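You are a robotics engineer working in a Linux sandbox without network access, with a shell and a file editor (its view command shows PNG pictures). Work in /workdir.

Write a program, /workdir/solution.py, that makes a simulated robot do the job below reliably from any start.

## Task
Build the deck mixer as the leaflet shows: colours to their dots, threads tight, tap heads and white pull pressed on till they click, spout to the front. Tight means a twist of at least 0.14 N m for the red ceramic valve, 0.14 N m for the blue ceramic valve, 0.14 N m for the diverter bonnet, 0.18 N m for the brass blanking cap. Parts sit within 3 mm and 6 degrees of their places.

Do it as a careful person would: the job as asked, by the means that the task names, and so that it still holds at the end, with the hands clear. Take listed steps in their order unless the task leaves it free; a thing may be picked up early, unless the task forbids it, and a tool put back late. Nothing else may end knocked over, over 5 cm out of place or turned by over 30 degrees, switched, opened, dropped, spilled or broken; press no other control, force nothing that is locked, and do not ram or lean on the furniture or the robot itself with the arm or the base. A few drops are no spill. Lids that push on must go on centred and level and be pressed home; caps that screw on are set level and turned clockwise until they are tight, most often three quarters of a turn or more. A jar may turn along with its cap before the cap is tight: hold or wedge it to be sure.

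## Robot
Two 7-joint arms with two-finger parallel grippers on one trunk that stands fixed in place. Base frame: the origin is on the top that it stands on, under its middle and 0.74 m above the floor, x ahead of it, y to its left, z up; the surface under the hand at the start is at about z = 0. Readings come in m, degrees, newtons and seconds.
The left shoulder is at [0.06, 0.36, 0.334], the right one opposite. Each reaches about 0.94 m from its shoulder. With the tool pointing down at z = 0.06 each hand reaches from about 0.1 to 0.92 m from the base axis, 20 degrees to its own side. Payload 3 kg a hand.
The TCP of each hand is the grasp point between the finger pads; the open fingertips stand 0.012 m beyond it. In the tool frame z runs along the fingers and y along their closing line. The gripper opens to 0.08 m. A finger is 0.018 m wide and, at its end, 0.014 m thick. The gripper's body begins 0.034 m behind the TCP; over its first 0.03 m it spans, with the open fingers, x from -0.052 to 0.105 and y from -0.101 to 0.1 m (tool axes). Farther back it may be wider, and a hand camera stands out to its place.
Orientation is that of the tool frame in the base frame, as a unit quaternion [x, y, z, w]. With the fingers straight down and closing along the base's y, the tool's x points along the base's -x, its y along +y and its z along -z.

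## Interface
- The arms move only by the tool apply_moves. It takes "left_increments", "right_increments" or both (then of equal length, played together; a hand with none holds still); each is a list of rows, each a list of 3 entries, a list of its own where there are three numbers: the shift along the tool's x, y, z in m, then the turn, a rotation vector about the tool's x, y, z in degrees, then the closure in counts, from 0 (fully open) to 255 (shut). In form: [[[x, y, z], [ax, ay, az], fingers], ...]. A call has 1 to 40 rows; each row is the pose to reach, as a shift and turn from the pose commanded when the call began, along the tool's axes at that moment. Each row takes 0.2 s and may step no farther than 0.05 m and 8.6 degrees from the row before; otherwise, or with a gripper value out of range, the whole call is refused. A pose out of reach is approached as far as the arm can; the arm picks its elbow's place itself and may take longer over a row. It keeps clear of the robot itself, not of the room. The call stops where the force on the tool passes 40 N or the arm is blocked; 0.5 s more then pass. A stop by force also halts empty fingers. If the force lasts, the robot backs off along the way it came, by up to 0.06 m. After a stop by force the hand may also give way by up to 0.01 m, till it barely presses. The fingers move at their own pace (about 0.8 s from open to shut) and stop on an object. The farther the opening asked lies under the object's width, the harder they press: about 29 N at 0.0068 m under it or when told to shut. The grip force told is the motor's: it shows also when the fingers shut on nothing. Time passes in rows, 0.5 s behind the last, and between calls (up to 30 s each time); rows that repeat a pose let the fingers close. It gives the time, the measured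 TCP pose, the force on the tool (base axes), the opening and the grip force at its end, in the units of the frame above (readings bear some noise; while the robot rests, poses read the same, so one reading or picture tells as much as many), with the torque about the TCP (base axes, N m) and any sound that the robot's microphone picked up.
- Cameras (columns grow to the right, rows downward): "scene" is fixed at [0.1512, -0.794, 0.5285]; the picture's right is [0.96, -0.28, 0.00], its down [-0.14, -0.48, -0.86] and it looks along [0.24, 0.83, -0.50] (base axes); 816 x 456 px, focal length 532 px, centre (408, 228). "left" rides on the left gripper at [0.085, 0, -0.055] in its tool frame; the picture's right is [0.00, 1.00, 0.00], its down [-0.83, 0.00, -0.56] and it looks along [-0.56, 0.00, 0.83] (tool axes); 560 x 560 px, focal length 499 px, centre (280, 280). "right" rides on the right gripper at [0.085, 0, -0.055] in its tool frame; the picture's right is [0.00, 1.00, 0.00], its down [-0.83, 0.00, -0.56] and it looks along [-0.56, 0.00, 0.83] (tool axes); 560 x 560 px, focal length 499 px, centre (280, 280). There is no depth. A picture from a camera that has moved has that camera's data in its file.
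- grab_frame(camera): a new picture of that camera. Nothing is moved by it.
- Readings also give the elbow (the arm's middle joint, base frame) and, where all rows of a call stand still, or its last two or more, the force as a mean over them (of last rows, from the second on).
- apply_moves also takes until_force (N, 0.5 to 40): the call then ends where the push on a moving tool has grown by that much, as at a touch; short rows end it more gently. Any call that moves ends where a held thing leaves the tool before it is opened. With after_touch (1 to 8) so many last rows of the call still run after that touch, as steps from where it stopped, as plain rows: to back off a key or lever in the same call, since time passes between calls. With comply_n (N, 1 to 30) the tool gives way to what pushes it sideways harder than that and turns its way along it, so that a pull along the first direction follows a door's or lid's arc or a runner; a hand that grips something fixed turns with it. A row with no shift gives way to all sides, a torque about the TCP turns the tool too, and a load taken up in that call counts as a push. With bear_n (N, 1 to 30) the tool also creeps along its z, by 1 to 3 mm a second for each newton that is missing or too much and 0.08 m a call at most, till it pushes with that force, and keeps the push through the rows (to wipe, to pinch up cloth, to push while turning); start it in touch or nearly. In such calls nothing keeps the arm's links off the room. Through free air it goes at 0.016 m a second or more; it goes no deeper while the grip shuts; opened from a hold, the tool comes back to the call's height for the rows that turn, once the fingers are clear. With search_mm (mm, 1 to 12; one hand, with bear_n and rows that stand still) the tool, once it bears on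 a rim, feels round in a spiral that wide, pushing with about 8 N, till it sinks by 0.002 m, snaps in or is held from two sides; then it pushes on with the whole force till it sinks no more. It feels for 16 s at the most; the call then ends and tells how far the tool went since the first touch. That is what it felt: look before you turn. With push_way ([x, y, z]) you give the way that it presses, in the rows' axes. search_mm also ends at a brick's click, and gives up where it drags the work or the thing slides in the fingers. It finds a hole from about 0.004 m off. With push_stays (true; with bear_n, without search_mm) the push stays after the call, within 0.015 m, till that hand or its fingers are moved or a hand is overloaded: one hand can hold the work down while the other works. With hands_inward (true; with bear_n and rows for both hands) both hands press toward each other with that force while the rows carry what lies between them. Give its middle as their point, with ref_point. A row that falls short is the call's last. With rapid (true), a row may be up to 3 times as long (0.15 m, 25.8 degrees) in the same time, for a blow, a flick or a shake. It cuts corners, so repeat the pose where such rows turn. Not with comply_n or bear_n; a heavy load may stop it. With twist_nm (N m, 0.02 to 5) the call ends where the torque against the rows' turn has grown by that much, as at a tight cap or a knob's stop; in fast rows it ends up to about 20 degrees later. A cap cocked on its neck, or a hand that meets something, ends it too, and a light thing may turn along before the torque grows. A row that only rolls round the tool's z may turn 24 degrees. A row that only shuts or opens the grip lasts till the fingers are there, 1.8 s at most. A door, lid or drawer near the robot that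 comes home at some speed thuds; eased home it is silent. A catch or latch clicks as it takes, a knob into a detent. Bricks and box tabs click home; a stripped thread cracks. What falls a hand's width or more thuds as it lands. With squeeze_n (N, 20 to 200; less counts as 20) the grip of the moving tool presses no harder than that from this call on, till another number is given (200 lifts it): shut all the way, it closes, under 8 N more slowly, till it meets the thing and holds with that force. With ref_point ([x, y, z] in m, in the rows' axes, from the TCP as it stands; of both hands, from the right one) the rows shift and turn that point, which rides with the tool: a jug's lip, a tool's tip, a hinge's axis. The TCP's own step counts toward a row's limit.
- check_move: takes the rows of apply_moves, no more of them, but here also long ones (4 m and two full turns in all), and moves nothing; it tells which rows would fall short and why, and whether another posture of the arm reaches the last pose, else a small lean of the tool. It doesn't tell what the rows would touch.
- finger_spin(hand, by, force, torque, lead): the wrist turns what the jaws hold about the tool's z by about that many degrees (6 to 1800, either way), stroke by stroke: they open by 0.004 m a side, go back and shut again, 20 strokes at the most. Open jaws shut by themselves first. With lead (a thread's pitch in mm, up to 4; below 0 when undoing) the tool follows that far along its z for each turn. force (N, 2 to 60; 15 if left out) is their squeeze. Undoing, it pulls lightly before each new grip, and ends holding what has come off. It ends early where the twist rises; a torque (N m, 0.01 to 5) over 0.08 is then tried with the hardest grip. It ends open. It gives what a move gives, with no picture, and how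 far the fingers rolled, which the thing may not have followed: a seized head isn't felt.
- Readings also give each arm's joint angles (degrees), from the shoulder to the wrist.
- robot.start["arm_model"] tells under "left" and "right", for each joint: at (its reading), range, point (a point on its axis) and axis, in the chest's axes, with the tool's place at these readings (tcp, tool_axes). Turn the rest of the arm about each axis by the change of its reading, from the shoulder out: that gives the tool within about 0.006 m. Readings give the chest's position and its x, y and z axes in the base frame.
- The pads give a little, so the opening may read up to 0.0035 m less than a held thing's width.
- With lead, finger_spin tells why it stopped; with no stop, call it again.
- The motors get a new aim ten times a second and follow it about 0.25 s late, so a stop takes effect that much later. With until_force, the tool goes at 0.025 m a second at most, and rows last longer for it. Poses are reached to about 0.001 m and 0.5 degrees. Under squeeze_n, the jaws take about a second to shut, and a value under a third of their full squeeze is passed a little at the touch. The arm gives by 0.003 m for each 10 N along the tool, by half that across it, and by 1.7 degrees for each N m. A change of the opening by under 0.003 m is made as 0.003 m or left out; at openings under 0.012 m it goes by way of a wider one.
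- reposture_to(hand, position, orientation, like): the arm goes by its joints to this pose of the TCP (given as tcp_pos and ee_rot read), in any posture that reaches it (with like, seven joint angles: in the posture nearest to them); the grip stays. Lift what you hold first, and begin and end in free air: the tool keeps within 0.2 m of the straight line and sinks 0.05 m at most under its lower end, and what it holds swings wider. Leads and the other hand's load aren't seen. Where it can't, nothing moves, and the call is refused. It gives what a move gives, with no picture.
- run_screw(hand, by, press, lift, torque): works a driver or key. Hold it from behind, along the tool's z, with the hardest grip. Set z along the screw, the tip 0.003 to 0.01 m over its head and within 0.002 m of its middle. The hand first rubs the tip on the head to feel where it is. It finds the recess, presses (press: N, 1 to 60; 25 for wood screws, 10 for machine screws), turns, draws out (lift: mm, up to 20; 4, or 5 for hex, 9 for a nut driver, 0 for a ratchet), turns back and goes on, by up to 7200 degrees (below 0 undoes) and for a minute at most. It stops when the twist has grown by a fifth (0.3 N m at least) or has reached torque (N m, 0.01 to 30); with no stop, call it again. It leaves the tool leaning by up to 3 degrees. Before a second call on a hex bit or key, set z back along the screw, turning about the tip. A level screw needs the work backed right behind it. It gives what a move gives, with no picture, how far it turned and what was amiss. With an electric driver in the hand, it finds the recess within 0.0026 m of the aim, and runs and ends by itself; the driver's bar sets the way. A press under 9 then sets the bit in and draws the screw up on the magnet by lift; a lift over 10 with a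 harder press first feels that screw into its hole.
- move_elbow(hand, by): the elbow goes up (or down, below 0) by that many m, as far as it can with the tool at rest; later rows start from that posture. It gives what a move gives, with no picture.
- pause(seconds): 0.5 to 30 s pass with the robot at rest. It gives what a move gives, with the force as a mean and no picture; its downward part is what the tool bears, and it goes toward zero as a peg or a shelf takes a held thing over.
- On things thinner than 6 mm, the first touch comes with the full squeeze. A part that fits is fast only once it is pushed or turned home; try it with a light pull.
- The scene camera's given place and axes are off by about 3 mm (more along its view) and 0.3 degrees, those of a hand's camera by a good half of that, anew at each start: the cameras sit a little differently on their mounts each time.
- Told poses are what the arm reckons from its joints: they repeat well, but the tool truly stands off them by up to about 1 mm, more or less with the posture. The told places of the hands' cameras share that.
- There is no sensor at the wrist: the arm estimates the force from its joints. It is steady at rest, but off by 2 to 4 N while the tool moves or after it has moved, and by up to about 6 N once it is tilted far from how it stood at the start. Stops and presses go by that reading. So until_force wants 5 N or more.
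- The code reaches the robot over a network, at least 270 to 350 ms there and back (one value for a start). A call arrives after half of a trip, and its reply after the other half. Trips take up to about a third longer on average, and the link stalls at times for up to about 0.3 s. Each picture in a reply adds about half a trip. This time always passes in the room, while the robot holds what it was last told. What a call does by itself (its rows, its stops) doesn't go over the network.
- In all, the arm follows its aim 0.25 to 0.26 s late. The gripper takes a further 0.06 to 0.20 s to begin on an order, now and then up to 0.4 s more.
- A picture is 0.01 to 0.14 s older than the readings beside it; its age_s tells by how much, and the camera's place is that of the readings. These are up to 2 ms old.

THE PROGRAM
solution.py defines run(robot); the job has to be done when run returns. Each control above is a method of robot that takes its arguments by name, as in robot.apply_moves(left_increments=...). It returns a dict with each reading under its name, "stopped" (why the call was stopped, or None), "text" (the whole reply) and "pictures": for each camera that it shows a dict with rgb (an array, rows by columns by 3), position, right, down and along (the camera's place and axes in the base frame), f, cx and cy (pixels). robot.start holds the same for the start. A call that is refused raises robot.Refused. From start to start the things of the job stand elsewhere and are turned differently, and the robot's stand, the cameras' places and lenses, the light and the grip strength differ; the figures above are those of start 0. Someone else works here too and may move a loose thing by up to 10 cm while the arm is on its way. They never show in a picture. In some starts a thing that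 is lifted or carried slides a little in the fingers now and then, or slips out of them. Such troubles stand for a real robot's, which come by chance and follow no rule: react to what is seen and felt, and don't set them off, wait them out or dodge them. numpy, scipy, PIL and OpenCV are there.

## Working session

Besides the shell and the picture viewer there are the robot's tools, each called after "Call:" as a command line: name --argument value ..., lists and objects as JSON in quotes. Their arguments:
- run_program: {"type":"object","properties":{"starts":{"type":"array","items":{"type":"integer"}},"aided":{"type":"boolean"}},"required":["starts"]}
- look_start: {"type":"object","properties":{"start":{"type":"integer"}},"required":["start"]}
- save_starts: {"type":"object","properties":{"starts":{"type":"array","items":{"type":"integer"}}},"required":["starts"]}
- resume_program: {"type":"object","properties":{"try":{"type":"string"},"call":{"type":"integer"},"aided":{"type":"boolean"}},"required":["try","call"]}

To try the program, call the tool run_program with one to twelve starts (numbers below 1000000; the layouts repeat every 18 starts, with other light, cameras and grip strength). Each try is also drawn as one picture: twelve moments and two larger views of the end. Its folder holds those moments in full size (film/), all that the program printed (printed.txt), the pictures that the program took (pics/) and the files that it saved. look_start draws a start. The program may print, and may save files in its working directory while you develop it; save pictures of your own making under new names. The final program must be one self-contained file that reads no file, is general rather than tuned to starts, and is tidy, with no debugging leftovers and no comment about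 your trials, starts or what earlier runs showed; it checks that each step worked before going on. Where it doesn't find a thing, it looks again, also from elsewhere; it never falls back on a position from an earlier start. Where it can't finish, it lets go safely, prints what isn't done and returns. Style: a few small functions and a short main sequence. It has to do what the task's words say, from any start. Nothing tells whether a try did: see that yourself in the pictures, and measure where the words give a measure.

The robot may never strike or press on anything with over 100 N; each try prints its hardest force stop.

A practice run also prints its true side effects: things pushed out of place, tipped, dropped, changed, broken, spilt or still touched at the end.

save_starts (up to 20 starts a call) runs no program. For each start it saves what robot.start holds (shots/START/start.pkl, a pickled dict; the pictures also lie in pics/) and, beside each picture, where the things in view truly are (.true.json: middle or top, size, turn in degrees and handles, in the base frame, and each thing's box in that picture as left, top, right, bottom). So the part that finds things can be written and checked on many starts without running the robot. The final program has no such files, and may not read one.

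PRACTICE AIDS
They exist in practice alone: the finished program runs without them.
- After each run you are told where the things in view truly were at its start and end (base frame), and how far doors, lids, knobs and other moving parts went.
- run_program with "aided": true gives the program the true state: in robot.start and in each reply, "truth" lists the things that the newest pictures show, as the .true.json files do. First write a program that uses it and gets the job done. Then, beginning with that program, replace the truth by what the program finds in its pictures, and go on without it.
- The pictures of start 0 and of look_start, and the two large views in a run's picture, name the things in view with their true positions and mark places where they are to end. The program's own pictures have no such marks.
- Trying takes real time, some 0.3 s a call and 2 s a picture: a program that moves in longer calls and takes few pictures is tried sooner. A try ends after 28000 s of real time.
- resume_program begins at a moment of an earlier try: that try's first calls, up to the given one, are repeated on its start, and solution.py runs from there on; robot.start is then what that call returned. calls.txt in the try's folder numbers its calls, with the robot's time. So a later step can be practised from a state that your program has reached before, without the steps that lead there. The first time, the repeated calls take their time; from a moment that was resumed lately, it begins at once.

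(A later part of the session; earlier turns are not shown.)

Call:
run_program --starts '[142,143,145,147,148,149,150,153,156,157,168,174]' --aided true

```text
start 142: the program ran to its end; ended at 3011 s after 1629 calls; force stops 0; side effects: none; picture: runs/032_start142/film.png
truly, at the start (base frame, m): chrome mixer body middle [0.317, -0.195, 0.034], turned -90.0 degrees; black seat seal middle [0.087, -0.126, 0.005], turned -156.0 degrees; chrome shroud middle [0.192, 0.039, 0.022], turned -76.0 degrees; black seat seal middle [0.187, -0.579, 0.005], turned -58.0 degrees; chrome shroud middle [0.352, -0.611, 0.019], turned -37.0 degrees; diverter piston middle [0.472, -0.007, 0.028], turned 109.0 degrees; green check valve middle [0.404, -0.2, 0.018], turned -95.0 degrees; swivel spout middle [0.391, -0.5, 0.068], turned -90.0 degrees; red ceramic valve middle [0.255, -0.445, 0.029], turned -90.0 degrees; red tap head middle [0.33, 0.09, 0.019], turned -90.0 degrees; blue ceramic valve middle [0.236, 0.167, 0.013], turned -7.0 degrees; blue tap head middle [0.255, -0.515, 0.019], turned -90.0 degrees; diverter bonnet middle [0.44, 0.233, 0.008], turned 145.0 degrees; white diverter pull middle [0.415, 0.12, 0.015], turned -27.0 degrees; brass blanking cap middle [0.463, -0.162, 0.017], turned 17.0 degrees; mixer leaflet middle [0.613, -0.198, 0.133], turned -93.0 degrees
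truly, at the end (base frame, m): chrome mixer body middle [0.316, -0.195, 0.034], turned -91.0 degrees; chrome shroud middle [0.301, -0.094, 0.055], turned -31.0 degrees; chrome shroud middle [0.299, -0.295, 0.055], turned 52.0 degrees; diverter piston middle [0.342, -0.16, 0.057], turned 152.0 degrees; swivel spout middle [0.251, -0.195, 0.098], turned -90.0 degrees; red tap head middle [0.301, -0.095, 0.091], turned -60.0 degrees; blue tap head middle [0.299, -0.295, 0.091], turned 88.0 degrees; diverter bonnet middle [0.342, -0.159, 0.052], turned 164.0 degrees; white diverter pull middle [0.342, -0.16, 0.08], turned 4.0 degrees; brass blanking cap middle [0.342, -0.231, 0.053], turned 4.0 degrees
black seat seal: no arm has a clear way to the black seat seal
black seat seal: no arm has a clear way to the black seat seal
red ceramic valve: it slipped out of the fingers
red ceramic valve: it slipped out of the fingers
The mixer is built.

start 143: the program ran to its end; ended at 1120 s after 590 calls; force stops 0; side effects: none; picture: runs/032_start143/film.png
truly, at the start (base frame, m): chrome mixer body middle [0.307, -0.106, 0.034], turned -89.0 degrees; chrome shroud middle [0.317, 0.094, 0.025], turned -89.0 degrees; black seat seal middle [0.249, -0.292, 0.011], turned -89.0 degrees; chrome shroud middle [0.494, -0.398, 0.022], turned 94.0 degrees; diverter piston middle [0.501, 0.011, 0.015], turned -100.0 degrees; green check valve middle [0.493, -0.299, 0.007], turned 105.0 degrees; swivel spout middle [0.388, -0.409, 0.068], turned -89.0 degrees; red ceramic valve middle [0.251, -0.357, 0.029], turned -89.0 degrees; red tap head middle [0.315, 0.179, 0.019], turned -89.0 degrees; blue tap head middle [0.252, -0.427, 0.019], turned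 -89.0 degrees; diverter bonnet middle [0.327, 0.344, 0.008], turned 21.0 degrees; white diverter pull middle [0.399, 0.201, 0.015], turned -89.0 degrees; brass blanking cap middle [0.444, -0.059, 0.017], turned 163.0 degrees; mixer leaflet middle [0.612, -0.041, 0.133], turned -87.0 degrees
truly, at the end (base frame, m): chrome mixer body middle [0.307, -0.105, 0.034], turned -89.0 degrees; chrome shroud middle [0.317, 0.094, 0.025], turned -89.0 degrees; chrome shroud middle [0.494, -0.398, 0.022], turned 94.0 degrees; diverter piston middle [0.454, 0.353, 0.007], turned -28.0 degrees; green check valve middle [0.493, -0.299, 0.007], turned 105.0 degrees; swivel spout middle [0.388, -0.409, 0.068], turned -89.0 degrees; red ceramic valve middle [0.289, -0.006, 0.069], turned -44.0 degrees; red tap head middle [0.315, 0.179, 0.019], turned -89.0 degrees; blue ceramic valve middle [0.293, -0.206, 0.069], turned -90.0 degrees; blue tap head middle [0.252, -0.427, 0.019], turned -89.0 degrees; diverter bonnet middle [0.327, 0.344, 0.008], turned 21.0 degrees; white diverter pull middle [0.399, 0.201, 0.015], turned -89.0 degrees; brass blanking cap middle [0.444, -0.059, 0.017], turned 163.0 degrees; green parts board middle [0.336, -0.105, 0.015], turned -89.0 degrees; mixer leaflet middle [0.612, -0.041, 0.133], turned -87.0 degrees
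truly, parts that move: boot dryer key slides from 0 (shut) to 4 (open) mm: -0 at the start, -0 to -0 on the way, -0 at the end
blue ceramic valve: it slipped out of the fingers
 "solution.py", line 1816, in g
    try: r = f(*a, **k)
             ~^^^^^^^^^
  File "solution.py", line 1597, in place
    arm = fetch(bench, step)
  File "solution.py", line 1816, in g
    try: r = f(*a, **k)
             ~^^^^^^^^^
  File "solution.py", line 1549, in fetch
    put_down(arm, costs)
    ~~~~~~~~^^^^^^^^^^^^
  File "solution.py", line 1816, in g
    try: r = f(*a, **k)
             ~^^^^^^^^^
  File "solution.py", line 1498, in put_down
    part = arm.held.carried_by(arm.p, arm.R)
           ^^^^^^^^^^^^^^^^^^^
AttributeError: 'NoneType' object has no attribute 'carried_by'

start 145: the program ran to its end; ended at 1979 s after 1091 calls; force stops 1, the hardest at 40 N; side effects: none; picture: runs/032_start145/film.png
truly, at the start (base frame, m): chrome mixer body middle [0.323, -0.082, 0.034], turned -90.0 degrees; black seat seal middle [0.347, 0.146, 0.011], turned 179.0 degrees; black seat seal middle [0.263, -0.267, 0.011], turned -90.0 degrees; chrome shroud middle [0.429, -0.483, 0.019], turned -18.0 degrees; diverter piston middle [0.454, 0.098, 0.028], turned 134.0 degrees; green check valve middle [0.472, -0.029, 0.018], turned 95.0 degrees; swivel spout middle [0.4, -0.386, 0.068], turned -90.0 degrees; red ceramic valve middle [0.264, -0.332, 0.029], turned -90.0 degrees; red tap head middle [0.335, 0.203, 0.019], turned -90.0 degrees; blue tap head middle [0.264, -0.402, 0.019], turned -90.0 degrees; diverter bonnet middle [0.467, 0.215, 0.014], turned -88.0 degrees; white diverter pull middle [0.417, 0.176, 0.015], turned 40.0 degrees; brass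 blanking cap middle [0.458, -0.122, 0.017], turned -154.0 degrees; mixer leaflet middle [0.61, -0.095, 0.133], turned -90.0 degrees; green parts board middle [0.352, -0.082, 0.015], turned -90.0 degrees
truly, at the end (base frame, m): chrome mixer body middle [0.323, -0.08, 0.034], turned -90.0 degrees; chrome shroud middle [0.307, 0.02, 0.055], turned 109.0 degrees; chrome shroud middle [0.307, -0.18, 0.055], turned -105.0 degrees; diverter piston middle [0.349, -0.045, 0.057], turned -179.0 degrees; swivel spout middle [0.258, -0.08, 0.098], turned -90.0 degrees; red tap head middle [0.307, 0.02, 0.091], turned 120.0 degrees; blue tap head middle [0.307, -0.18, 0.091], turned 32.0 degrees; diverter bonnet middle [0.349, -0.044, 0.052], turned -86.0 degrees; white diverter pull middle [0.349, -0.045, 0.08], turned 25.0 degrees; brass blanking cap middle [0.349, -0.116, 0.053], turned -153.0 degrees
black seat seal: stopped in row 7 (right hand): the force on the tool passed its limit at 40 N (the readings are from after the stop); the commanded pose is now the measured one
The mixer is built.

start 147: the program ran to its end; ended at 2268 s after 1245 calls; force stops 0; side effects: none; picture: runs/032_start147/film.png
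truly, at the start (base frame, m): chrome mixer body middle [0.317, -0.195, 0.034], turned -90.0 degrees; black seat seal middle [0.22, -0.046, 0.011], turned -122.0 degrees; chrome shroud middle [0.095, -0.056, 0.019], turned 87.0 degrees; chrome shroud middle [0.502, -0.509, 0.022], turned -84.0 degrees; diverter piston middle [0.465, -0.281, 0.028], turned -125.0 degrees; green check valve middle [0.388, -0.107, 0.018], turned 90.0 degrees; swivel spout middle [0.391, -0.5, 0.068], turned -90.0 degrees; red ceramic valve middle [0.319, -0.579, 0.013], turned 14.0 degrees; red tap head middle [0.33, 0.09, 0.019], turned -90.0 degrees; blue ceramic valve middle [0.267, 0.093, 0.019], turned 11.0 degrees; blue tap head middle [0.255, -0.515, 0.019], turned -90.0 degrees; white diverter pull middle [0.415, 0.11, 0.015], turned -90.0 degrees; brass blanking cap middle [0.415, -0.415, 0.017], turned -90.0 degrees; mixer leaflet middle [0.61, -0.202, 0.133], turned -90.0 degrees; green parts board middle [0.345, -0.195, 0.015], turned -90.0 degrees
truly, at the end (base frame, m): chrome mixer body middle [0.316, -0.195, 0.034], turned -91.0 degrees; chrome shroud middle [0.302, -0.095, 0.055], turned -167.0 degrees; chrome shroud middle [0.298, -0.296, 0.055], turned -158.0 degrees; swivel spout middle [0.251, -0.195, 0.099], turned -91.0 degrees; red tap head middle [0.301, -0.095, 0.091], turned -45.0 degrees; blue tap head middle [0.298, -0.295, 0.091], turned 105.0 degrees; diverter bonnet middle [0.342, -0.16, 0.052], turned 32.0 degrees; white diverter pull middle [0.342, -0.16, 0.08], turned -60.0 degrees; brass blanking cap middle [0.341, -0.232, 0.053], turned -43.0 degrees
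blue ceramic valve: the blue ceramic valve is not where it was
The mixer is built.

start 148: the program ran to its end; ended at 2811 s after 1476 calls; force stops 1, the hardest at 40 N; side effects: none; picture: runs/032_start148/film.png
truly, at the start (base frame, m): chrome mixer body middle [0.266, -0.045, 0.034], turned -90.0 degrees; black seat seal middle [0.179, 0.165, 0.011], turned -172.0 degrees; chrome shroud middle [0.264, 0.159, 0.025], turned 33.0 degrees; black seat seal middle [0.205, -0.23, 0.011], turned -90.0 degrees; chrome shroud middle [0.389, -0.282, 0.025], turned 15.0 degrees; diverter piston middle [0.375, -0.101, 0.028], turned -24.0 degrees; green check valve middle [0.405, -0.209, 0.018], turned 37.0 degrees; swivel spout middle [0.341, -0.35, 0.068], turned -90.0 degrees; red ceramic valve middle [0.328, -0.463, 0.013], turned 151.0 degrees; red tap head middle [0.28, 0.24, 0.019], turned -90.0 degrees; blue ceramic valve middle [0.183, 0.301, 0.019], turned 126.0 degrees; blue tap head middle [0.205, -0.365, 0.019], turned -90.0 degrees; diverter bonnet middle [0.447, 0.226, 0.012], turned 116.0 degrees; white diverter pull middle [0.385, 0.24, 0.015], turned -176.0 degrees; brass blanking cap middle [0.365, 0.039, 0.017], turned 42.0 degrees; mixer leaflet middle [0.559, -0.05, 0.133], turned -89.0 degrees
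truly, at the end (base frame, m): chrome mixer body middle [0.265, -0.044, 0.034], turned -91.0 degrees; chrome shroud middle [0.25, 0.057, 0.055], turned -27.0 degrees; chrome shroud middle [0.248, -0.144, 0.055], turned 153.0 degrees; swivel spout middle [0.2, -0.044, 0.099], turned -90.0 degrees; red tap head middle [0.25, 0.057, 0.091], turned -179.0 degrees; blue tap head middle [0.248, -0.143, 0.091], turned 58.0 degrees; diverter bonnet middle [0.291, -0.008, 0.052], turned 102.0 degrees; white diverter pull middle [0.292, -0.007, 0.08], turned 141.0 degrees; brass blanking cap middle [0.29, -0.08, 0.053], turned -163.0 degrees
blue tap head: the fingers met something on their way to the blue tap head
blue tap head: the fingers met something on their way to the blue tap head
blue tap head: the fingers met something on their way to the blue tap head
blue tap head: the fingers met something on their way to the blue tap head
blue tap head: the fingers met something on their way to the blue tap head
The mixer is built.

start 149: the program ran to its end; ended at 1930 s after 1025 calls; force stops 0; side effects: none; picture: runs/032_start149/film.png
truly, at the start (base frame, m): chrome mixer body middle [0.316, 0.005, 0.034], turned -90.0 degrees; black seat seal middle [0.279, 0.209, 0.011], turned 57.0 degrees; chrome shroud middle [0.178, 0.221, 0.019], turned -13.0 degrees; black seat seal middle [0.255, -0.18, 0.011], turned -90.0 degrees; chrome shroud middle [0.44, -0.425, 0.019], turned 71.0 degrees; diverter piston middle [0.43, 0.124, 0.028], turned -109.0 degrees; green check valve middle [0.407, -0.106, 0.018], turned 81.0 degrees; swivel spout middle [0.391, -0.3, 0.068], turned -90.0 degrees; red ceramic valve middle [0.252, -0.389, 0.013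], turned -111.0 degrees; red tap head middle [0.33, 0.29, 0.019], turned -90.0 degrees; blue ceramic valve middle [0.182, 0.3, 0.013], turned -100.0 degrees; blue tap head middle [0.255, -0.315, 0.019], turned -90.0 degrees; diverter bonnet middle [0.384, 0.436, 0.008], turned -112.0 degrees; white diverter pull middle [0.415, 0.31, 0.015], turned -90.0 degrees; brass blanking cap middle [0.453, -0.005, 0.017], turned -75.0 degrees; mixer leaflet middle [0.605, 0.001, 0.133], turned -91.0 degrees
truly, at the end (base frame, m): chrome mixer body middle [0.317, 0.005, 0.034], turned -90.0 degrees; chrome shroud middle [0.301, 0.105, 0.055], turned -148.0 degrees; chrome shroud middle [0.3, -0.095, 0.055], turned 101.0 degrees; swivel spout middle [0.251, 0.006, 0.098], turned -90.0 degrees; red tap head middle [0.301, 0.105, 0.091], turned -135.0 degrees; blue tap head middle [0.3, -0.095, 0.091], turned 44.0 degrees; diverter bonnet middle [0.343, 0.041, 0.052], turned -167.0 degrees; white diverter pull middle [0.343, 0.041, 0.08], turned -165.0 degrees; brass blanking cap middle [0.342, -0.031, 0.053], turned -74.0 degrees
red ceramic valve: the red ceramic valve is not in the fingers as it should be
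The mixer is built.

start 150: the program ran to its end; ended at 2287 s after 1239 calls; force stops 0; side effects: none; picture: runs/032_start150/film.png
truly, at the start (base frame, m): chrome mixer body middle [0.266, 0.055, 0.034], turned -90.0 degrees; black seat seal middle [0.123, 0.235, 0.005], turned 73.0 degrees; chrome shroud middle [0.201, 0.267, 0.025], turned 179.0 degrees; black seat seal middle [0.205, -0.13, 0.011], turned -90.0 degrees; chrome shroud middle [0.28, -0.145, 0.025], turned -90.0 degrees; diverter piston middle [0.325, 0.223, 0.028], turned -15.0 degrees; green check valve middle [0.382, 0.091, 0.018], turned -147.0 degrees; swivel spout middle [0.341, -0.25, 0.068], turned -90.0 degrees; red ceramic valve middle [0.205, -0.195, 0.029], turned -90.0 degrees; red tap head middle [0.28, 0.34, 0.019], turned -90.0 degrees; blue ceramic valve middle [0.178, 0.359, 0.019], turned -45.0 degrees; blue tap head middle [0.205, -0.265, 0.019], turned -90.0 degrees; diverter bonnet middle [0.461, 0.325, 0.008], turned 75.0 degrees; white diverter pull middle [0.365, 0.36, 0.015], turned -90.0 degrees; brass blanking cap middle [0.409, -0.123, 0.017], turned -27.0 degrees; mixer leaflet middle [0.557, 0.008, 0.133], turned -89.0 degrees
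truly, at the end (base frame, m): chrome mixer body middle [0.266, 0.056, 0.034], turned -91.0 degrees; chrome shroud middle [0.25, 0.157, 0.055], turned 74.0 degrees; chrome shroud middle [0.248, -0.044, 0.055], turned -45.0 degrees; swivel spout middle [0.2, 0.057, 0.098], turned -91.0 degrees; red tap head middle [0.25, 0.156, 0.091], turned 165.0 degrees; blue tap head middle [0.248, -0.044, 0.091], turned 3.0 degrees; diverter bonnet middle [0.292, 0.092, 0.052], turned 71.0 degrees; white diverter pull middle [0.292, 0.092, 0.08], turned -120.0 degrees; brass blanking cap middle [0.291, 0.02, 0.053], turned -80.0 degrees
blue ceramic valve: the blue ceramic valve is not in the fingers as it should be
chrome shroud: it slipped out of the fingers
chrome shroud: it slipped out of the fingers
The mixer is built.

start 153: the program ran to its end; ended at 2219 s after 1165 calls; force stops 0; side effects: none; picture: runs/032_start153/film.png
truly, at the start (base frame, m): chrome mixer body middle [0.317, -0.195, 0.034], turned -90.0 degrees; black seat seal middle [0.172, -0.039, 0.005], turned 175.0 degrees; chrome shroud middle [0.194, 0.048, 0.023], turned 169.0 degrees; black seat seal middle [0.208, -0.594, 0.005], turned 119.0 degrees; chrome shroud middle [0.399, -0.615, 0.019], turned 93.0 degrees; diverter piston middle [0.441, -0.169, 0.028], turned -158.0 degrees; green check valve middle [0.426, -0.288, 0.018], turned 92.0 degrees; swivel spout middle [0.391, -0.5, 0.068], turned -90.0 degrees; red ceramic valve middle [0.31, -0.57, 0.012], turned -5.0 degrees; red tap head middle [0.33, 0.09, 0.019], turned -90.0 degrees; blue tap head middle [0.255, -0.515, 0.019], turned -90.0 degrees; diverter bonnet middle [0.5, 0.053, 0.011], turned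 55.0 degrees; white diverter pull middle [0.4, 0.12, 0.015], turned -124.0 degrees; brass blanking cap middle [0.424, -0.243, 0.017], turned 82.0 degrees; mixer leaflet middle [0.606, -0.224, 0.133], turned -92.0 degrees; green parts board middle [0.345, -0.195, 0.015], turned -90.0 degrees
truly, at the end (base frame, m): chrome mixer body middle [0.317, -0.195, 0.034], turned -90.0 degrees; chrome shroud middle [0.301, -0.094, 0.055], turned 3.0 degrees; chrome shroud middle [0.3, -0.295, 0.055], turned -103.0 degrees; diverter piston middle [0.343, -0.159, 0.057], turned -114.0 degrees; swivel spout middle [0.251, -0.195, 0.098], turned -90.0 degrees; red tap head middle [0.301, -0.095, 0.091], turned -60.0 degrees; blue tap head middle [0.3, -0.295, 0.091], turned 135.0 degrees; diverter bonnet middle [0.343, -0.159, 0.052], turned -6.0 degrees; white diverter pull middle [0.343, -0.159, 0.08], turned -79.0 degrees; brass blanking cap middle [0.342, -0.231, 0.053], turned 97.0 degrees
truly, parts that move: boot dryer key slides from 0 (shut) to 4 (open) mm: -0 at the start, -0 to -0 on the way, -0 at the end
The mixer is built.

start 156: the program ran to its end; ended at 2613 s after 1383 calls; force stops 0; side effects: none; picture: runs/032_start156/film.png
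truly, at the start (base frame, m): chrome mixer body middle [0.266, -0.045, 0.034], turned -90.0 degrees; black seat seal middle [0.164, 0.127, 0.011], turned -123.0 degrees; chrome shroud middle [0.227, 0.14, 0.025], turned 36.0 degrees; black seat seal middle [0.205, -0.23, 0.011], turned -90.0 degrees; chrome shroud middle [0.28, -0.245, 0.025], turned -90.0 degrees; diverter piston middle [0.431, -0.173, 0.028], turned -25.0 degrees; swivel spout middle [0.341, -0.35, 0.068], turned -90.0 degrees; red ceramic valve middle [0.205, -0.295, 0.029], turned -90.0 degrees; red tap head middle [0.28, 0.24, 0.019], turned -90.0 degrees; blue ceramic valve middle [0.195, 0.297, 0.019], turned -124.0 degrees; blue tap head middle [0.205, -0.365, 0.019], turned -90.0 degrees; diverter bonnet middle [0.283, 0.372, 0.008], turned -142.0 degrees; white diverter pull middle [0.365, 0.26, 0.015], turned -90.0 degrees; brass blanking cap middle [0.401, -0.064, 0.017], turned -158.0 degrees; mixer leaflet middle [0.56, -0.045, 0.133], turned -90.0 degrees; boot dryer key middle [0.586, 0.69, 0.19], slid to -0.0 (shut 0.0, open 0.004)
truly, at the end (base frame, m): chrome mixer body middle [0.266, -0.044, 0.034], turned -91.0 degrees; chrome shroud middle [0.251, 0.056, 0.055], turned -40.0 degrees; chrome shroud middle [0.248, -0.144, 0.055], turned 15.0 degrees; diverter piston middle [0.292, -0.008, 0.057], turned -39.0 degrees; swivel spout middle [0.201, -0.042, 0.099], turned -91.0 degrees; red tap head middle [0.251, 0.056, 0.091], turned -150.0 degrees; blue tap head middle [0.248, -0.144, 0.091], turned 134.0 degrees; diverter bonnet middle [0.292, -0.009, 0.052], turned 77.0 degrees; white diverter pull middle [0.292, -0.008, 0.08], turned -149.0 degrees; brass blanking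 cap middle [0.291, -0.081, 0.053], turned -151.0 degrees
truly, parts that move: boot dryer key slides from 0 (shut) to 4 (open) mm: -0 at the start, -0 to -0 on the way, -0 at the end
red ceramic valve: the fingers met something on their way to the red ceramic valve
red ceramic valve: the fingers met something on their way to the red ceramic valve
blue tap head: it slipped out of the fingers
The mixer is built.

start 157: the program ran to its end; ended at 1563 s after 832 calls; force stops 0; side effects: none; picture: runs/032_start157/film.png
truly, at the start (base frame, m): chrome mixer body middle [0.317, -0.195, 0.034], turned -90.0 degrees; black seat seal middle [0.337, 0.022, 0.011], turned 108.0 degrees; black seat seal middle [0.174, -0.58, 0.005], turned -136.0 degrees; chrome shroud middle [0.383, -0.603, 0.019], turned -77.0 degrees; diverter piston middle [0.476, 0.012, 0.028], turned -170.0 degrees; green check valve middle [0.475, -0.089, 0.018], turned -153.0 degrees; swivel spout middle [0.391, -0.5, 0.068], turned -90.0 degrees; red ceramic valve middle [0.281, -0.59, 0.013], turned -86.0 degrees; red tap head middle [0.33, 0.09, 0.019], turned -90.0 degrees; blue tap head middle [0.255, -0.515, 0.019], turned -90.0 degrees; diverter bonnet middle [0.476, 0.163, 0.012], turned 167.0 degrees; white diverter pull middle [0.419, 0.072, 0.015], turned -34.0 degrees; brass blanking cap middle [0.436, -0.366, 0.017], turned -96.0 degrees; mixer leaflet middle [0.612, -0.111, 0.133], turned -89.0 degrees; green parts board middle [0.345, -0.195, 0.015], turned -90.0 degrees
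truly, at the end (base frame, m): chrome mixer body middle [0.317, -0.195, 0.034], turned -90.0 degrees; chrome shroud middle [0.396, -0.022, 0.025], turned -131.0 degrees; chrome shroud middle [0.383, -0.603, 0.019], turned -77.0 degrees; diverter piston middle [0.342, -0.158, 0.057], turned -170.0 degrees; swivel spout middle [0.391, -0.5, 0.068], turned -90.0 degrees; red ceramic valve middle [0.301, -0.095, 0.069], turned -26.0 degrees; red tap head middle [0.33, 0.09, 0.019], turned -90.0 degrees; blue ceramic valve middle [0.299, -0.295, 0.069], turned -16.0 degrees; blue tap head middle [0.255, -0.515, 0.019], turned -90.0 degrees; diverter bonnet middle [0.343, -0.159, 0.052], turned -129.0 degrees; white diverter pull middle [0.419, 0.072, 0.015], turned -34.0 degrees; brass blanking cap middle [0.342, -0.231, 0.053], turned -148.0 degrees; green parts board middle [0.345, -0.195, 0.015], turned -90.0 degrees; mixer leaflet middle [0.612, -0.111, 0.133], turned -89.0 degrees
truly, parts that move: boot dryer key slides from 0 (shut) to 4 (open) mm: -0 at the start, -0 to -0 on the way, -0 at the end
diverter bonnet: the diverter bonnet is not in the fingers as it should be
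      ~^^^^^^^^^
  File "solution.py", line 1598, in place
    insert(arm, step)
    ~~~~~~^^^^^^^^^^^
  File "solution.py", line 1816, in g
    try: r = f(*a, **k)
             ~^^^^^^^^^
  File "solution.py", line 1558, in insert
    check_grip(arm, look(arm))
    ~~~~~~~~~~^^^^^^^^^^^^^^^^
  File "solution.py", line 1816, in g
    try: r = f(*a, **k)
             ~^^^^^^^^^
  File "solution.py", line 1358, in check_grip
    held = arm.held if arm.held.kind is SPOUT else in_fingers(view, arm.held)
                       ^^^^^^^^^^^^^
AttributeError: 'NoneType' object has no attribute 'kind'

start 168: the program ran to its end; ended at 2303 s after 1178 calls; force stops 0; side effects: none; picture: runs/032_start168/film.png
truly, at the start (base frame, m): chrome mixer body middle [0.266, 0.055, 0.034], turned -90.0 degrees; black seat seal middle [0.123, 0.235, 0.005], turned 73.0 degrees; chrome shroud middle [0.201, 0.267, 0.025], turned 179.0 degrees; black seat seal middle [0.205, -0.13, 0.011], turned -90.0 degrees; chrome shroud middle [0.28, -0.145, 0.025], turned -90.0 degrees; diverter piston middle [0.325, 0.223, 0.028], turned -15.0 degrees; green check valve middle [0.382, 0.091, 0.018], turned -147.0 degrees; swivel spout middle [0.341, -0.25, 0.068], turned -90.0 degrees; red ceramic valve middle [0.205, -0.195, 0.029], turned -90.0 degrees; red tap head middle [0.28, 0.34, 0.019], turned -90.0 degrees; blue ceramic valve middle [0.177, 0.359, 0.019], turned -45.0 degrees; blue tap head middle [0.205, -0.265, 0.019], turned -90.0 degrees; diverter bonnet middle [0.461, 0.326, 0.008], turned 75.0 degrees; white diverter pull middle [0.365, 0.36, 0.015], turned -90.0 degrees; brass blanking cap middle [0.409, -0.123, 0.017], turned -26.0 degrees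; mixer leaflet middle [0.557, 0.009, 0.133], turned -89.0 degrees
truly, at the end (base frame, m): chrome mixer body middle [0.267, 0.054, 0.034], turned -90.0 degrees; chrome shroud middle [0.251, 0.155, 0.055], turned 59.0 degrees; chrome shroud middle [0.25, -0.046, 0.055], turned -45.0 degrees; swivel spout middle [0.201, 0.054, 0.098], turned -90.0 degrees; red tap head middle [0.251, 0.154, 0.091], turned 165.0 degrees; blue tap head middle [0.25, -0.046, 0.091], turned 30.0 degrees; diverter bonnet middle [0.292, 0.09, 0.052], turned 29.0 degrees; white diverter pull middle [0.292, 0.091, 0.08], turned -105.0 degrees; brass blanking cap middle [0.292, 0.018, 0.053], turned -82.0 degrees
blue ceramic valve: no arm has a clear way to the blue ceramic valve
blue ceramic valve: the blue ceramic valve is not in the fingers as it should be
The mixer is built.

start 174: the program ran to its end; ended at 1045 s after 517 calls; force stops 0; side effects: none; picture: runs/032_start174/film.png
truly, at the start (base frame, m): chrome mixer body middle [0.267, -0.045, 0.034], turned -90.0 degrees; black seat seal middle [0.164, 0.127, 0.011], turned -122.0 degrees; chrome shroud middle [0.227, 0.14, 0.025], turned 36.0 degrees; black seat seal middle [0.205, -0.23, 0.011], turned -90.0 degrees; chrome shroud middle [0.28, -0.245, 0.025], turned -90.0 degrees; diverter piston middle [0.431, -0.173, 0.028], turned -25.0 degrees; green check valve middle [0.31, 0.114, 0.018], turned 18.0 degrees; swivel spout middle [0.341, -0.35, 0.068], turned -90.0 degrees; red ceramic valve middle [0.205, -0.295, 0.029], turned -90.0 degrees; red tap head middle [0.28, 0.24, 0.019], turned -90.0 degrees; blue ceramic valve middle [0.195, 0.297, 0.019], turned -124.0 degrees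; blue tap head middle [0.205, -0.365, 0.019], turned -90.0 degrees; diverter bonnet middle [0.283, 0.372, 0.008], turned -142.0 degrees; white diverter pull middle [0.365, 0.26, 0.015], turned -90.0 degrees; brass blanking cap middle [0.401, -0.064, 0.017], turned -158.0 degrees; mixer leaflet middle [0.56, -0.045, 0.133], turned -90.0 degrees
truly, at the end (base frame, m): chrome mixer body middle [0.267, -0.045, 0.034], turned -90.0 degrees; black seat seal middle [0.25, 0.056, 0.041], turned -121.0 degrees; chrome shroud middle [0.227, 0.14, 0.025], turned 36.0 degrees; black seat seal middle [0.251, -0.145, 0.041], turned 45.0 degrees; chrome shroud middle [0.28, -0.245, 0.025], turned -90.0 degrees; diverter piston middle [0.431, -0.173, 0.028], turned -25.0 degrees; green check valve middle [0.31, 0.114, 0.018], turned 18.0 degrees; swivel spout middle [0.341, -0.35, 0.068], turned -90.0 degrees; red ceramic valve middle [0.205, -0.295, 0.029], turned -90.0 degrees; red tap head middle [0.28, 0.24, 0.019], turned -90.0 degrees; blue ceramic valve middle [0.195, 0.297, 0.019], turned -124.0 degrees; blue tap head middle [0.205, -0.365, 0.019], turned -90.0 degrees; diverter bonnet middle [0.283, 0.372, 0.008], turned -142.0 degrees; white diverter pull middle [0.365, 0.26, 0.015], turned -90.0 degrees; brass blanking cap middle [0.401, -0.064, 0.017], turned -158.0 degrees
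red ceramic valve: the fingers met something on their way to the red ceramic valve
red ceramic valve: the fingers met something on their way to the red ceramic valve
red ceramic valve: the fingers met something on their way to the red ceramic valve
red ceramic valve: the fingers met something on their way to the red ceramic valve
red ceramic valve: the fingers met something on their way to the red ceramic valve
red ceramic valve: the fingers met something on their way to the red ceramic valve
Not done: red ceramic valve, blue ceramic valve, diverter piston, green check valve, diverter bonnet, brass blanking cap, chrome shroud, chrome shroud, red tap head, blue tap head, white diverter pull, swivel spout
```

```bash
cd /workdir; cat dev/tr.sh; for s in 143 157; do echo == $s; tail -42 runs/032_start$s/trace.txt | head -22 | cut -c1-260; done
```

```text
# tr.sh run from to : trace between two clock times, without the small print
awk -v a=$2 -v b=$3 '{ if (match($0, / t[0-9]+( |$)/)) t = substr($0, RSTART + 2, RLENGTH - 2) + 0; if (t >= a && t <= b) print }' runs/$1/trace.txt | grep -v -E "^ *met |colour_share|check_grip|check_body|close_in|on_site [0-9]" | sed -E "s/chrome mixer body/B/; s/ cpu [0-9.]+//; s/ apply//; s/  +/ /g; s/the commanded pose.*//" | cut -c1-${4:-210}
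== 143
            met 0.61
            met 0.60
            met 0.60
          in_fingers -> <diverter piston foot [13.8 -0.6 25.5] mid [-2.8 -0.6 11.9] tilt 129.3 hd 180> cpu 0.1
      take -> left cpu 0.9
      put_down left {'left': 1.0, 'right': 23.3365} t1089
          REFUSED it slipped out of the fingers [-11.7  23.8   1.8 132.7  33.2  63.4  18.4] [  28.   -9.   -1.  139.   45.   62. -120.] [0.4572 0.346  0.0657] [0.4170219229417038, 0.06707650943340915, 0.2876135880261457]
        reach -> <c104 left p [398.2  34.3  41. ] yaw -120 lean 39> [  23.   17.    7.  139.   61.   43. -144.] cpu 10.1
            t1120 l apply {'until_force': 6} [398.   33.9  33.7] yaw -120.3 F [2.5 1.4 2. ] Tz -0.17 w 0.02 g 0.1  
        Traceback (most recent call last):
  File "solution.py", line 1841, in run
    try: _run(robot)
         ~~~~^^^^^^^
  File "solution.py", line 1757, in run
    if not carry_out(bench, number, step):
           ~~~~~~~~~^^^^^^^^^^^^^^^^^^^^^
  File "solution.py", line 1816, in g
    try: r = f(*a, **k)
             ~^^^^^^^^^
  File "solution.py", line 1733, in carry_out
    place(bench, step)
    ~~~~~^^^^^^^^^^^^^
== 157
          in_fingers -> <chrome shroud foot [ 0.   0.5 32.3] mid [ 0.   0.5 13.8] tilt 180.0 hd -0> cpu 0.1
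      take -> left cpu 0.9
    fetch -> left cpu 16.1
    insert left chrome shroud@(0, 100) t1550
        REFUSED it slipped out of the fingers [ 45.9  15.9   3.6 136.4  -3.2  27.7 -55.5] [ 62.   8.   0. 134.   0.  38.  62.] [ 0.3873 -0.0249  0.1063] [0.30105394651178075, -0.09494287319529217, 0.17370359893983056]
      reach -> <c0 left p [301.  -95.   73.7] yaw -0 lean 0> [ 60.  13.   2. 135.  -1.  32.  63.] cpu 0.2
          pic 105 t1562 [('red ceramic valve', [301.0, -95.0, 69.0], [0.046, 0.091], -26.0, 0), ('chrome mixer body', [317.0, -195.0, 34.0], [0.006, 0.061], -90.0, 0)]
      check_grip left t1562
        Traceback (most recent call last):
  File "solution.py", line 1841, in run
    try: _run(robot)
         ~~~~^^^^^^^
  File "solution.py", line 1757, in run
    if not carry_out(bench, number, step):
           ~~~~~~~~~^^^^^^^^^^^^^^^^^^^^^
  File "solution.py", line 1816, in g
    try: r = f(*a, **k)
             ~^^^^^^^^^
  File "solution.py", line 1733, in carry_out
    place(bench, step)
    ~~~~~^^^^^^^^^^^^^
  File "solution.py", line 1816, in g
```

```bash
cd /workdir; for s in 174 156 148; do echo == $s; grep -B9 -E "take TROUBLE the fingers met" runs/032_start$s/trace.txt | grep -vE "met 0|pic " | cut -c1-270 | head -40; done
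```

```text
== 174
        seen_closely -> <red ceramic valve foot [ 203.1 -294.7    6. ] mid [ 203.1 -294.7   28.5] tilt 0.0 hd 0> cpu 0.2
              t226 l apply {} [ 203.5 -295.3   88. ] yaw 179.7 F [-2.4 -1.2 -1.1] Tz 0.2 w 0.0423 g 0.1  left hand out of reach, approached as far as the arm can: row 2 (row 2: the arm would meet the robot's body; short by 0.004 m and 0.0 degrees)
              t228 l apply {'until_force': 10} [ 203.8 -294.8   54.4] yaw -179.8 F [-1.8  0.4 -0.3] Tz 0.15 w 0.0423 g 0.1  left hand out of reach, approached as far as the arm can: row 8 (row 8: the arm would meet the robot's body; short by 0.005 m and 0.0 degrees)
              t230 l apply {'until_force': 10} [ 203.8 -294.8   54.4] yaw -179.9 F [-1.8  0.4 -0.4] Tz 0.16 w 0.0423 g 0.1  left hand out of reach, approached as far as the arm can: row 2 (row 2: the arm would meet the robot's body; short by 0.003 m and 0.0 degrees)
        close_in -> 0.0134 cpu 0.0
      !! take TROUBLE the fingers met something on their way to the red ceramic valve
--
        seen_closely -> <red ceramic valve foot [ 202.7 -294.8    6. ] mid [ 202.7 -294.8   28.5] tilt 0.0 hd 0> cpu 0.2
              t385 l apply {} [ 203.6 -294.9   81.4] yaw -180.0 F [-0.5  0.2 -1.5] Tz 0.25 w 0.0423 g 0.2  left hand out of reach, approached as far as the arm can: row 3 (row 3: the arm would meet the robot's body; short by 0.007 m and 0.0 degrees)
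              t386 l apply {'until_force': 10} [ 204.  -295.    80.6] yaw -180.0 F [-0.1  0.1 -1.8] Tz 0.23 w 0.0423 g 0.1  left hand out of reach, approached as far as the arm can: row 1 (row 1: the arm would meet the robot's body; short by 0.004 m and 0.0 degrees)
              t388 l apply {'until_force': 10} [ 203.7 -295.    79.8] yaw -180.0 F [ 0.3  1.  -1.2] Tz 0.17 w 0.0423 g 0.0  left hand out of reach, approached as far as the arm can: row 3 (row 3: the arm would meet the robot's body; short by 0.003 m and 0.0 degrees)
        close_in -> 0.0388 cpu 0.0
      !! take TROUBLE the fingers met something on their way to the red ceramic valve
--
        seen_closely -> <red ceramic valve foot [ 202.8 -295.1    6. ] mid [ 202.8 -295.1   28.5] tilt 0.0 hd 0> cpu 0.3
              t542 l apply {} [ 203.7 -294.7   86.6] yaw -179.9 F [-2.2 -0.5 -1.7] Tz 0.19 w 0.0423 g 0.0  left hand out of reach, approached as far as the arm can: row 2 (row 2: the arm would meet the robot's body; short by 0.003 m and 0.0 degrees)
              t544 l apply {'until_force': 10} [ 203.9 -295.1   83.5] yaw -179.9 F [-2.4 -0.2 -2. ] Tz 0.23 w 0.0423 g 0.1  left hand out of reach, approached as far as the arm can: row 2 (row 2: the arm would meet the robot's body; short by 0.006 m and 0.0 degrees)
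              t545 l apply {'until_force': 10} [ 204.  -295.1   82.1] yaw -179.9 F [-2.6 -0.4 -1.9] Tz 0.24 w 0.0423 g 0.0  left hand out of reach, approached as far as the arm can: row 3 (row 3: the arm would meet the robot's body; short by 0.003 m and 0.0 degrees)
        close_in -> 0.0411 cpu 0.0
      !! take TROUBLE the fingers met something on their way to the red ceramic valve
--
        seen_closely -> <red ceramic valve foot [ 203.2 -294.6    6. ] mid [ 203.2 -294.6   28.5] tilt 0.0 hd 0> cpu 0.2
              t702 l apply {} [ 203.4 -294.6   87.2] yaw -180.0 F [-1.6  0.  -0.6] Tz 0.28 w 0.043 g 0.0  left hand out of reach, approached as far as the arm can: row 2 (row 2: the arm would meet the robot's body; short by 0.003 m and 0.0 degrees)
              t705 l apply {'until_force': 10} [ 203.8 -294.7   45.3] yaw -180.0 F [-0.3 -1.3 -0.9] Tz 0.19 w 0.043 g 0.1  
              t707 l apply {'until_force': 10} [ 203.8 -294.5   44.9] yaw -180.0 F [-0.3 -1.3 -0.8] Tz 0.19 w 0.043 g 0.0  left hand out of reach, approached as far as the arm can: row 3 (row 3: the arm would meet the robot's body; short by 0.004 m and 0.0 degrees)
        close_in -> 0.004 cpu 0.0
      !! take TROUBLE the fingers met something on their way to the red ceramic valve
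--
        seen_closely -> <red ceramic valve foot [ 203.2 -294.8    6. ] mid [ 203.2 -294.8   28.5] tilt 0.0 hd 0> cpu 0.2
              t864 l apply {} [ 204.1 -295.9   87.3] yaw -179.9 F [0.3 0.1 0.1] Tz 0.27 w 0.043 g 0.1  left hand out of reach, approached as far as the arm can: row 2 (row 2: the arm would meet the robot's body; short by 0.003 m and 0.0 degrees)
              t866 l apply {'until_force': 10} [ 204.4 -295.2   75.9] yaw -179.9 F [-1.2 -1.   0.9] Tz 0.25 w 0.043 g 0.1  left hand out of reach, approached as far as the arm can: row 4 (row 4: the arm would meet the robot's body; short by 0.008 m and 0.0 degrees)
              t867 l apply {'until_force': 10} [ 204.3 -295.1   75.9] yaw -179.9 F [-1.1 -1.   0.8] Tz 0.25 w 0.043 g 0.1  left hand out of reach, approached as far as the arm can: row 2 (row 2: the arm would meet the robot's body; short by 0.003 m and 0.0 degrees)
        close_in -> 0.0349 cpu 0.0
      !! take TROUBLE the fingers met something on their way to the red ceramic valve
--
        seen_closely -> <red ceramic valve foot [ 203.1 -294.9    6. ] mid [ 203.1 -294.9   28.5] tilt 0.0 hd 0> cpu 0.2
              t1025 l apply {} [ 203.1 -294.5   78.8] yaw -179.9 F [-1.5 -0.2  1.7] Tz 0.16 w 0.043 g 0.0  left hand out of reach, approached as far as the arm can: row 3 (row 3: the arm would meet the robot's body; short by 0.003 m and 0.0 degrees)
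              t1027 l apply {'until_force': 10} [ 204.  -294.9   67.8] yaw -179.9 F [-1.4 -0.3  0.6] Tz 0.17 w 0.043 g 0.2  left hand out of reach, approached as far as the arm can: row 3 (row 3: the arm would meet the robot's body; short by 0.004 m and 0.0 degrees)
              t1028 l apply {'until_force': 10} [ 203.9 -294.8   67.8] yaw -179.9 F [-1.4 -0.2  0.6] Tz 0.17 w 0.043 g 0.0  left hand out of reach, approached as far as the arm can: row 2 (row 2: the arm would meet the robot's body; short by 0.003 m and 0.0 degrees)
        close_in -> 0.0268 cpu 0.0
== 156
        seen_closely -> <red ceramic valve foot [ 202.8 -296.5    6. ] mid [ 202.8 -296.5   28.5] tilt 0.0 hd 0> cpu 0.3
              t234 l apply {} [ 204.7 -296.3   97.5] yaw 179.9 F [-0.5  0.1  2.2] Tz -0.13 w 0.0432 g 0.1  left hand out of reach, approached as far as the arm can: row 1 (row 1: the arm would meet the robot's body; short by 0.006 m and 0.0 degrees)
              t235 l apply {'until_force': 10} [ 204.7 -296.3   97.8] yaw 179.9 F [-0.5  0.   2.1] Tz -0.12 w 0.0432 g 0.1  left hand out of reach, approached as far as the arm can: row 1 (row 1: the arm would meet the robot's body; short by 0.005 m and 0.0 degrees)
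              t236 l apply {'until_force': 10} [ 204.9 -296.3   96.6] yaw 179.9 F [-0.5  0.2  1.8] Tz -0.13 w 0.0432 g 0.0  left hand out of reach, approached as far as the arm can: row 3 (row 3: the arm would meet the robot's body; short by 0.003 m and 0.0 degrees)
        close_in -> 0.0556 cpu 0.0
      !! take TROUBLE the fingers met something on their way to the red ceramic valve
--
        seen_closely -> <red ceramic valve foot [ 203.1 -296.4    6. ] mid [ 203.1 -296.4   28.5] tilt 0.0 hd 0> cpu 0.2
              t391 l apply {} [ 204.9 -296.6   99.7] yaw -179.7 F [0.3 1.3 1.5] Tz 0.06 w 0.0429 g 0.0  left hand out of reach, approached as far as the arm can: row 1 (row 1: the arm would meet the robot's body; short by 0.008 m and 0.0 degrees)
              t394 l apply {'until_force': 10} [ 204.7 -295.9   90. ] yaw -179.7 F [0.2 0.9 2.1] Tz -0.12 w 0.0429 g 0.0  left hand out of reach, approached as far as the arm can: row 3 (row 3: the arm would meet the robot's body; short by 0.005 m and 0.0 degrees)
              t396 l apply {'until_force': 10} [ 204.8 -295.9   83.8] yaw -179.7 F [0.  0.3 1. ] Tz -0.31 w 0.0429 g 0.1  left hand out of reach, approached as far as the arm can: row 6 (row 6: the arm would meet the robot's body; short by 0.003 m and 0.0 degrees)
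        close_in -> 0.0428 cpu 0.0
      !! take TROUBLE the fingers met something on their way to the red ceramic valve
== 148
        seen_closely -> <blue tap head foot [ 203.4 -364.9    6. ] mid [ 203.4 -364.9   19.5] tilt 0.0 hd 0> cpu 0.5
              t1800 l apply {'until_force': 10} [ 205.  -365.3   35.3] yaw 165.1 F [ 0.9 -2.  -0.8] Tz 0.11 w 0.0566 g 0.1  left hand out of reach, approached as far as the arm can: row 7 (row 7: the arm would meet the robot's body; short by 0.003 m and 0.0 degrees)
              t1801 l apply {'until_force': 10} [ 205.1 -365.3   35.4] yaw 165.1 F [ 0.9 -1.9 -0.9] Tz 0.11 w 0.0566 g 0.0  left hand out of reach, approached as far as the arm can: row 3 (row 3: the arm would meet the robot's body; short by 0.004 m and 0.0 degrees)
        close_in -> 0.0076 cpu 0.0
      !! take TROUBLE the fingers met something on their way to the blue tap head
--
        seen_closely -> <blue tap head foot [ 202.9 -364.7    6. ] mid [ 202.9 -364.7   19.5] tilt 0.0 hd 0> cpu 0.4
              t1948 l apply {'until_force': 10} [ 204.6 -365.5   37.6] yaw 165.1 F [-0.9  0.2 -1.1] Tz 0.17 w 0.0568 g 0.0  left hand out of reach, approached as far as the arm can: row 6 (row 6: the arm would meet the robot's body; short by 0.006 m and 0.0 degrees)
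              t1950 l apply {'until_force': 10} [ 204.8 -365.5   37.7] yaw 165.1 F [-0.8  0.1 -1.1] Tz 0.18 w 0.0568 g 0.1  left hand out of reach, approached as far as the arm can: row 3 (row 3: the arm would meet the robot's body; short by 0.004 m and 0.0 degrees)
        close_in -> 0.0099 cpu 0.0
      !! take TROUBLE the fingers met something on their way to the blue tap head
--
        seen_closely -> <blue tap head foot [ 203.4 -365.     6. ] mid [ 203.4 -365.    19.5] tilt 0.0 hd 0> cpu 0.4
              t2094 l apply {'until_force': 10} [ 205.  -365.8   36.6] yaw 165.4 F [-0.9 -1.6 -1.9] Tz 0.14 w 0.0568 g 0.0  left hand out of reach, approached as far as the arm can: row 6 (row 6: the arm would meet the robot's body; short by 0.005 m and 0.0 degrees)
              t2096 l apply {'until_force': 10} [ 205.1 -365.6   36.4] yaw 165.3 F [-2.2 -2.  -1.4] Tz 0.01 w 0.0568 g 0.1  left hand out of reach, approached as far as the arm can: row 3 (row 3: the arm would meet the robot's body; short by 0.004 m and 0.0 degrees)
        close_in -> 0.0086 cpu 0.0
      !! take TROUBLE the fingers met something on their way to the blue tap head
--
        seen_closely -> <blue tap head foot [ 203.3 -365.5    6. ] mid [ 203.3 -365.5   19.5] tilt 0.0 hd 0> cpu 0.4
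              t2241 l apply {'until_force': 10} [ 204.1 -364.2   36.4] yaw -150.0 F [ 1.1 -1.1 -1.4] Tz 0.07 w 0.0568 g 0.1  left hand out of reach, approached as far as the arm can: row 6 (row 6: the arm would meet the robot's body; short by 0.004 m and 0.0 degrees)
              t2244 l apply {'until_force': 10} [ 203.7 -364.6   31.7] yaw -150.0 F [ 0.1  0.7 -0.5] Tz 0.15 w 0.0568 g 0.1  left hand out of reach, approached as far as the arm can: row 6 (row 6: the arm would meet the robot's body; short by 0.004 m and 0.0 degrees)
        close_in -> 0.0038 cpu 0.0
      !! take TROUBLE the fingers met something on their way to the blue tap head
--
        seen_closely -> <blue tap head foot [ 203.3 -364.9    6. ] mid [ 203.3 -364.9   19.5] tilt 0.0 hd 0> cpu 0.4
              t2383 l apply {'until_force': 10} [ 204.4 -366.2   33.6] yaw 165.1 F [ 1.4  0.6 -0.1] Tz 0.04 w 0.057 g 0.0  
              t2384 l apply {'until_force': 10} [ 204.5 -366.1   33.7] yaw 165.1 F [ 1.3  0.6 -0.2] Tz 0.03 w 0.057 g 0.0  left hand out of reach, approached as far as the arm can: row 3 (row 3: the arm would meet the robot's body; short by 0.004 m and 0.0 degrees)
        close_in -> 0.006 cpu 0.0
      !! take TROUBLE the fingers met something on their way to the blue tap head
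```

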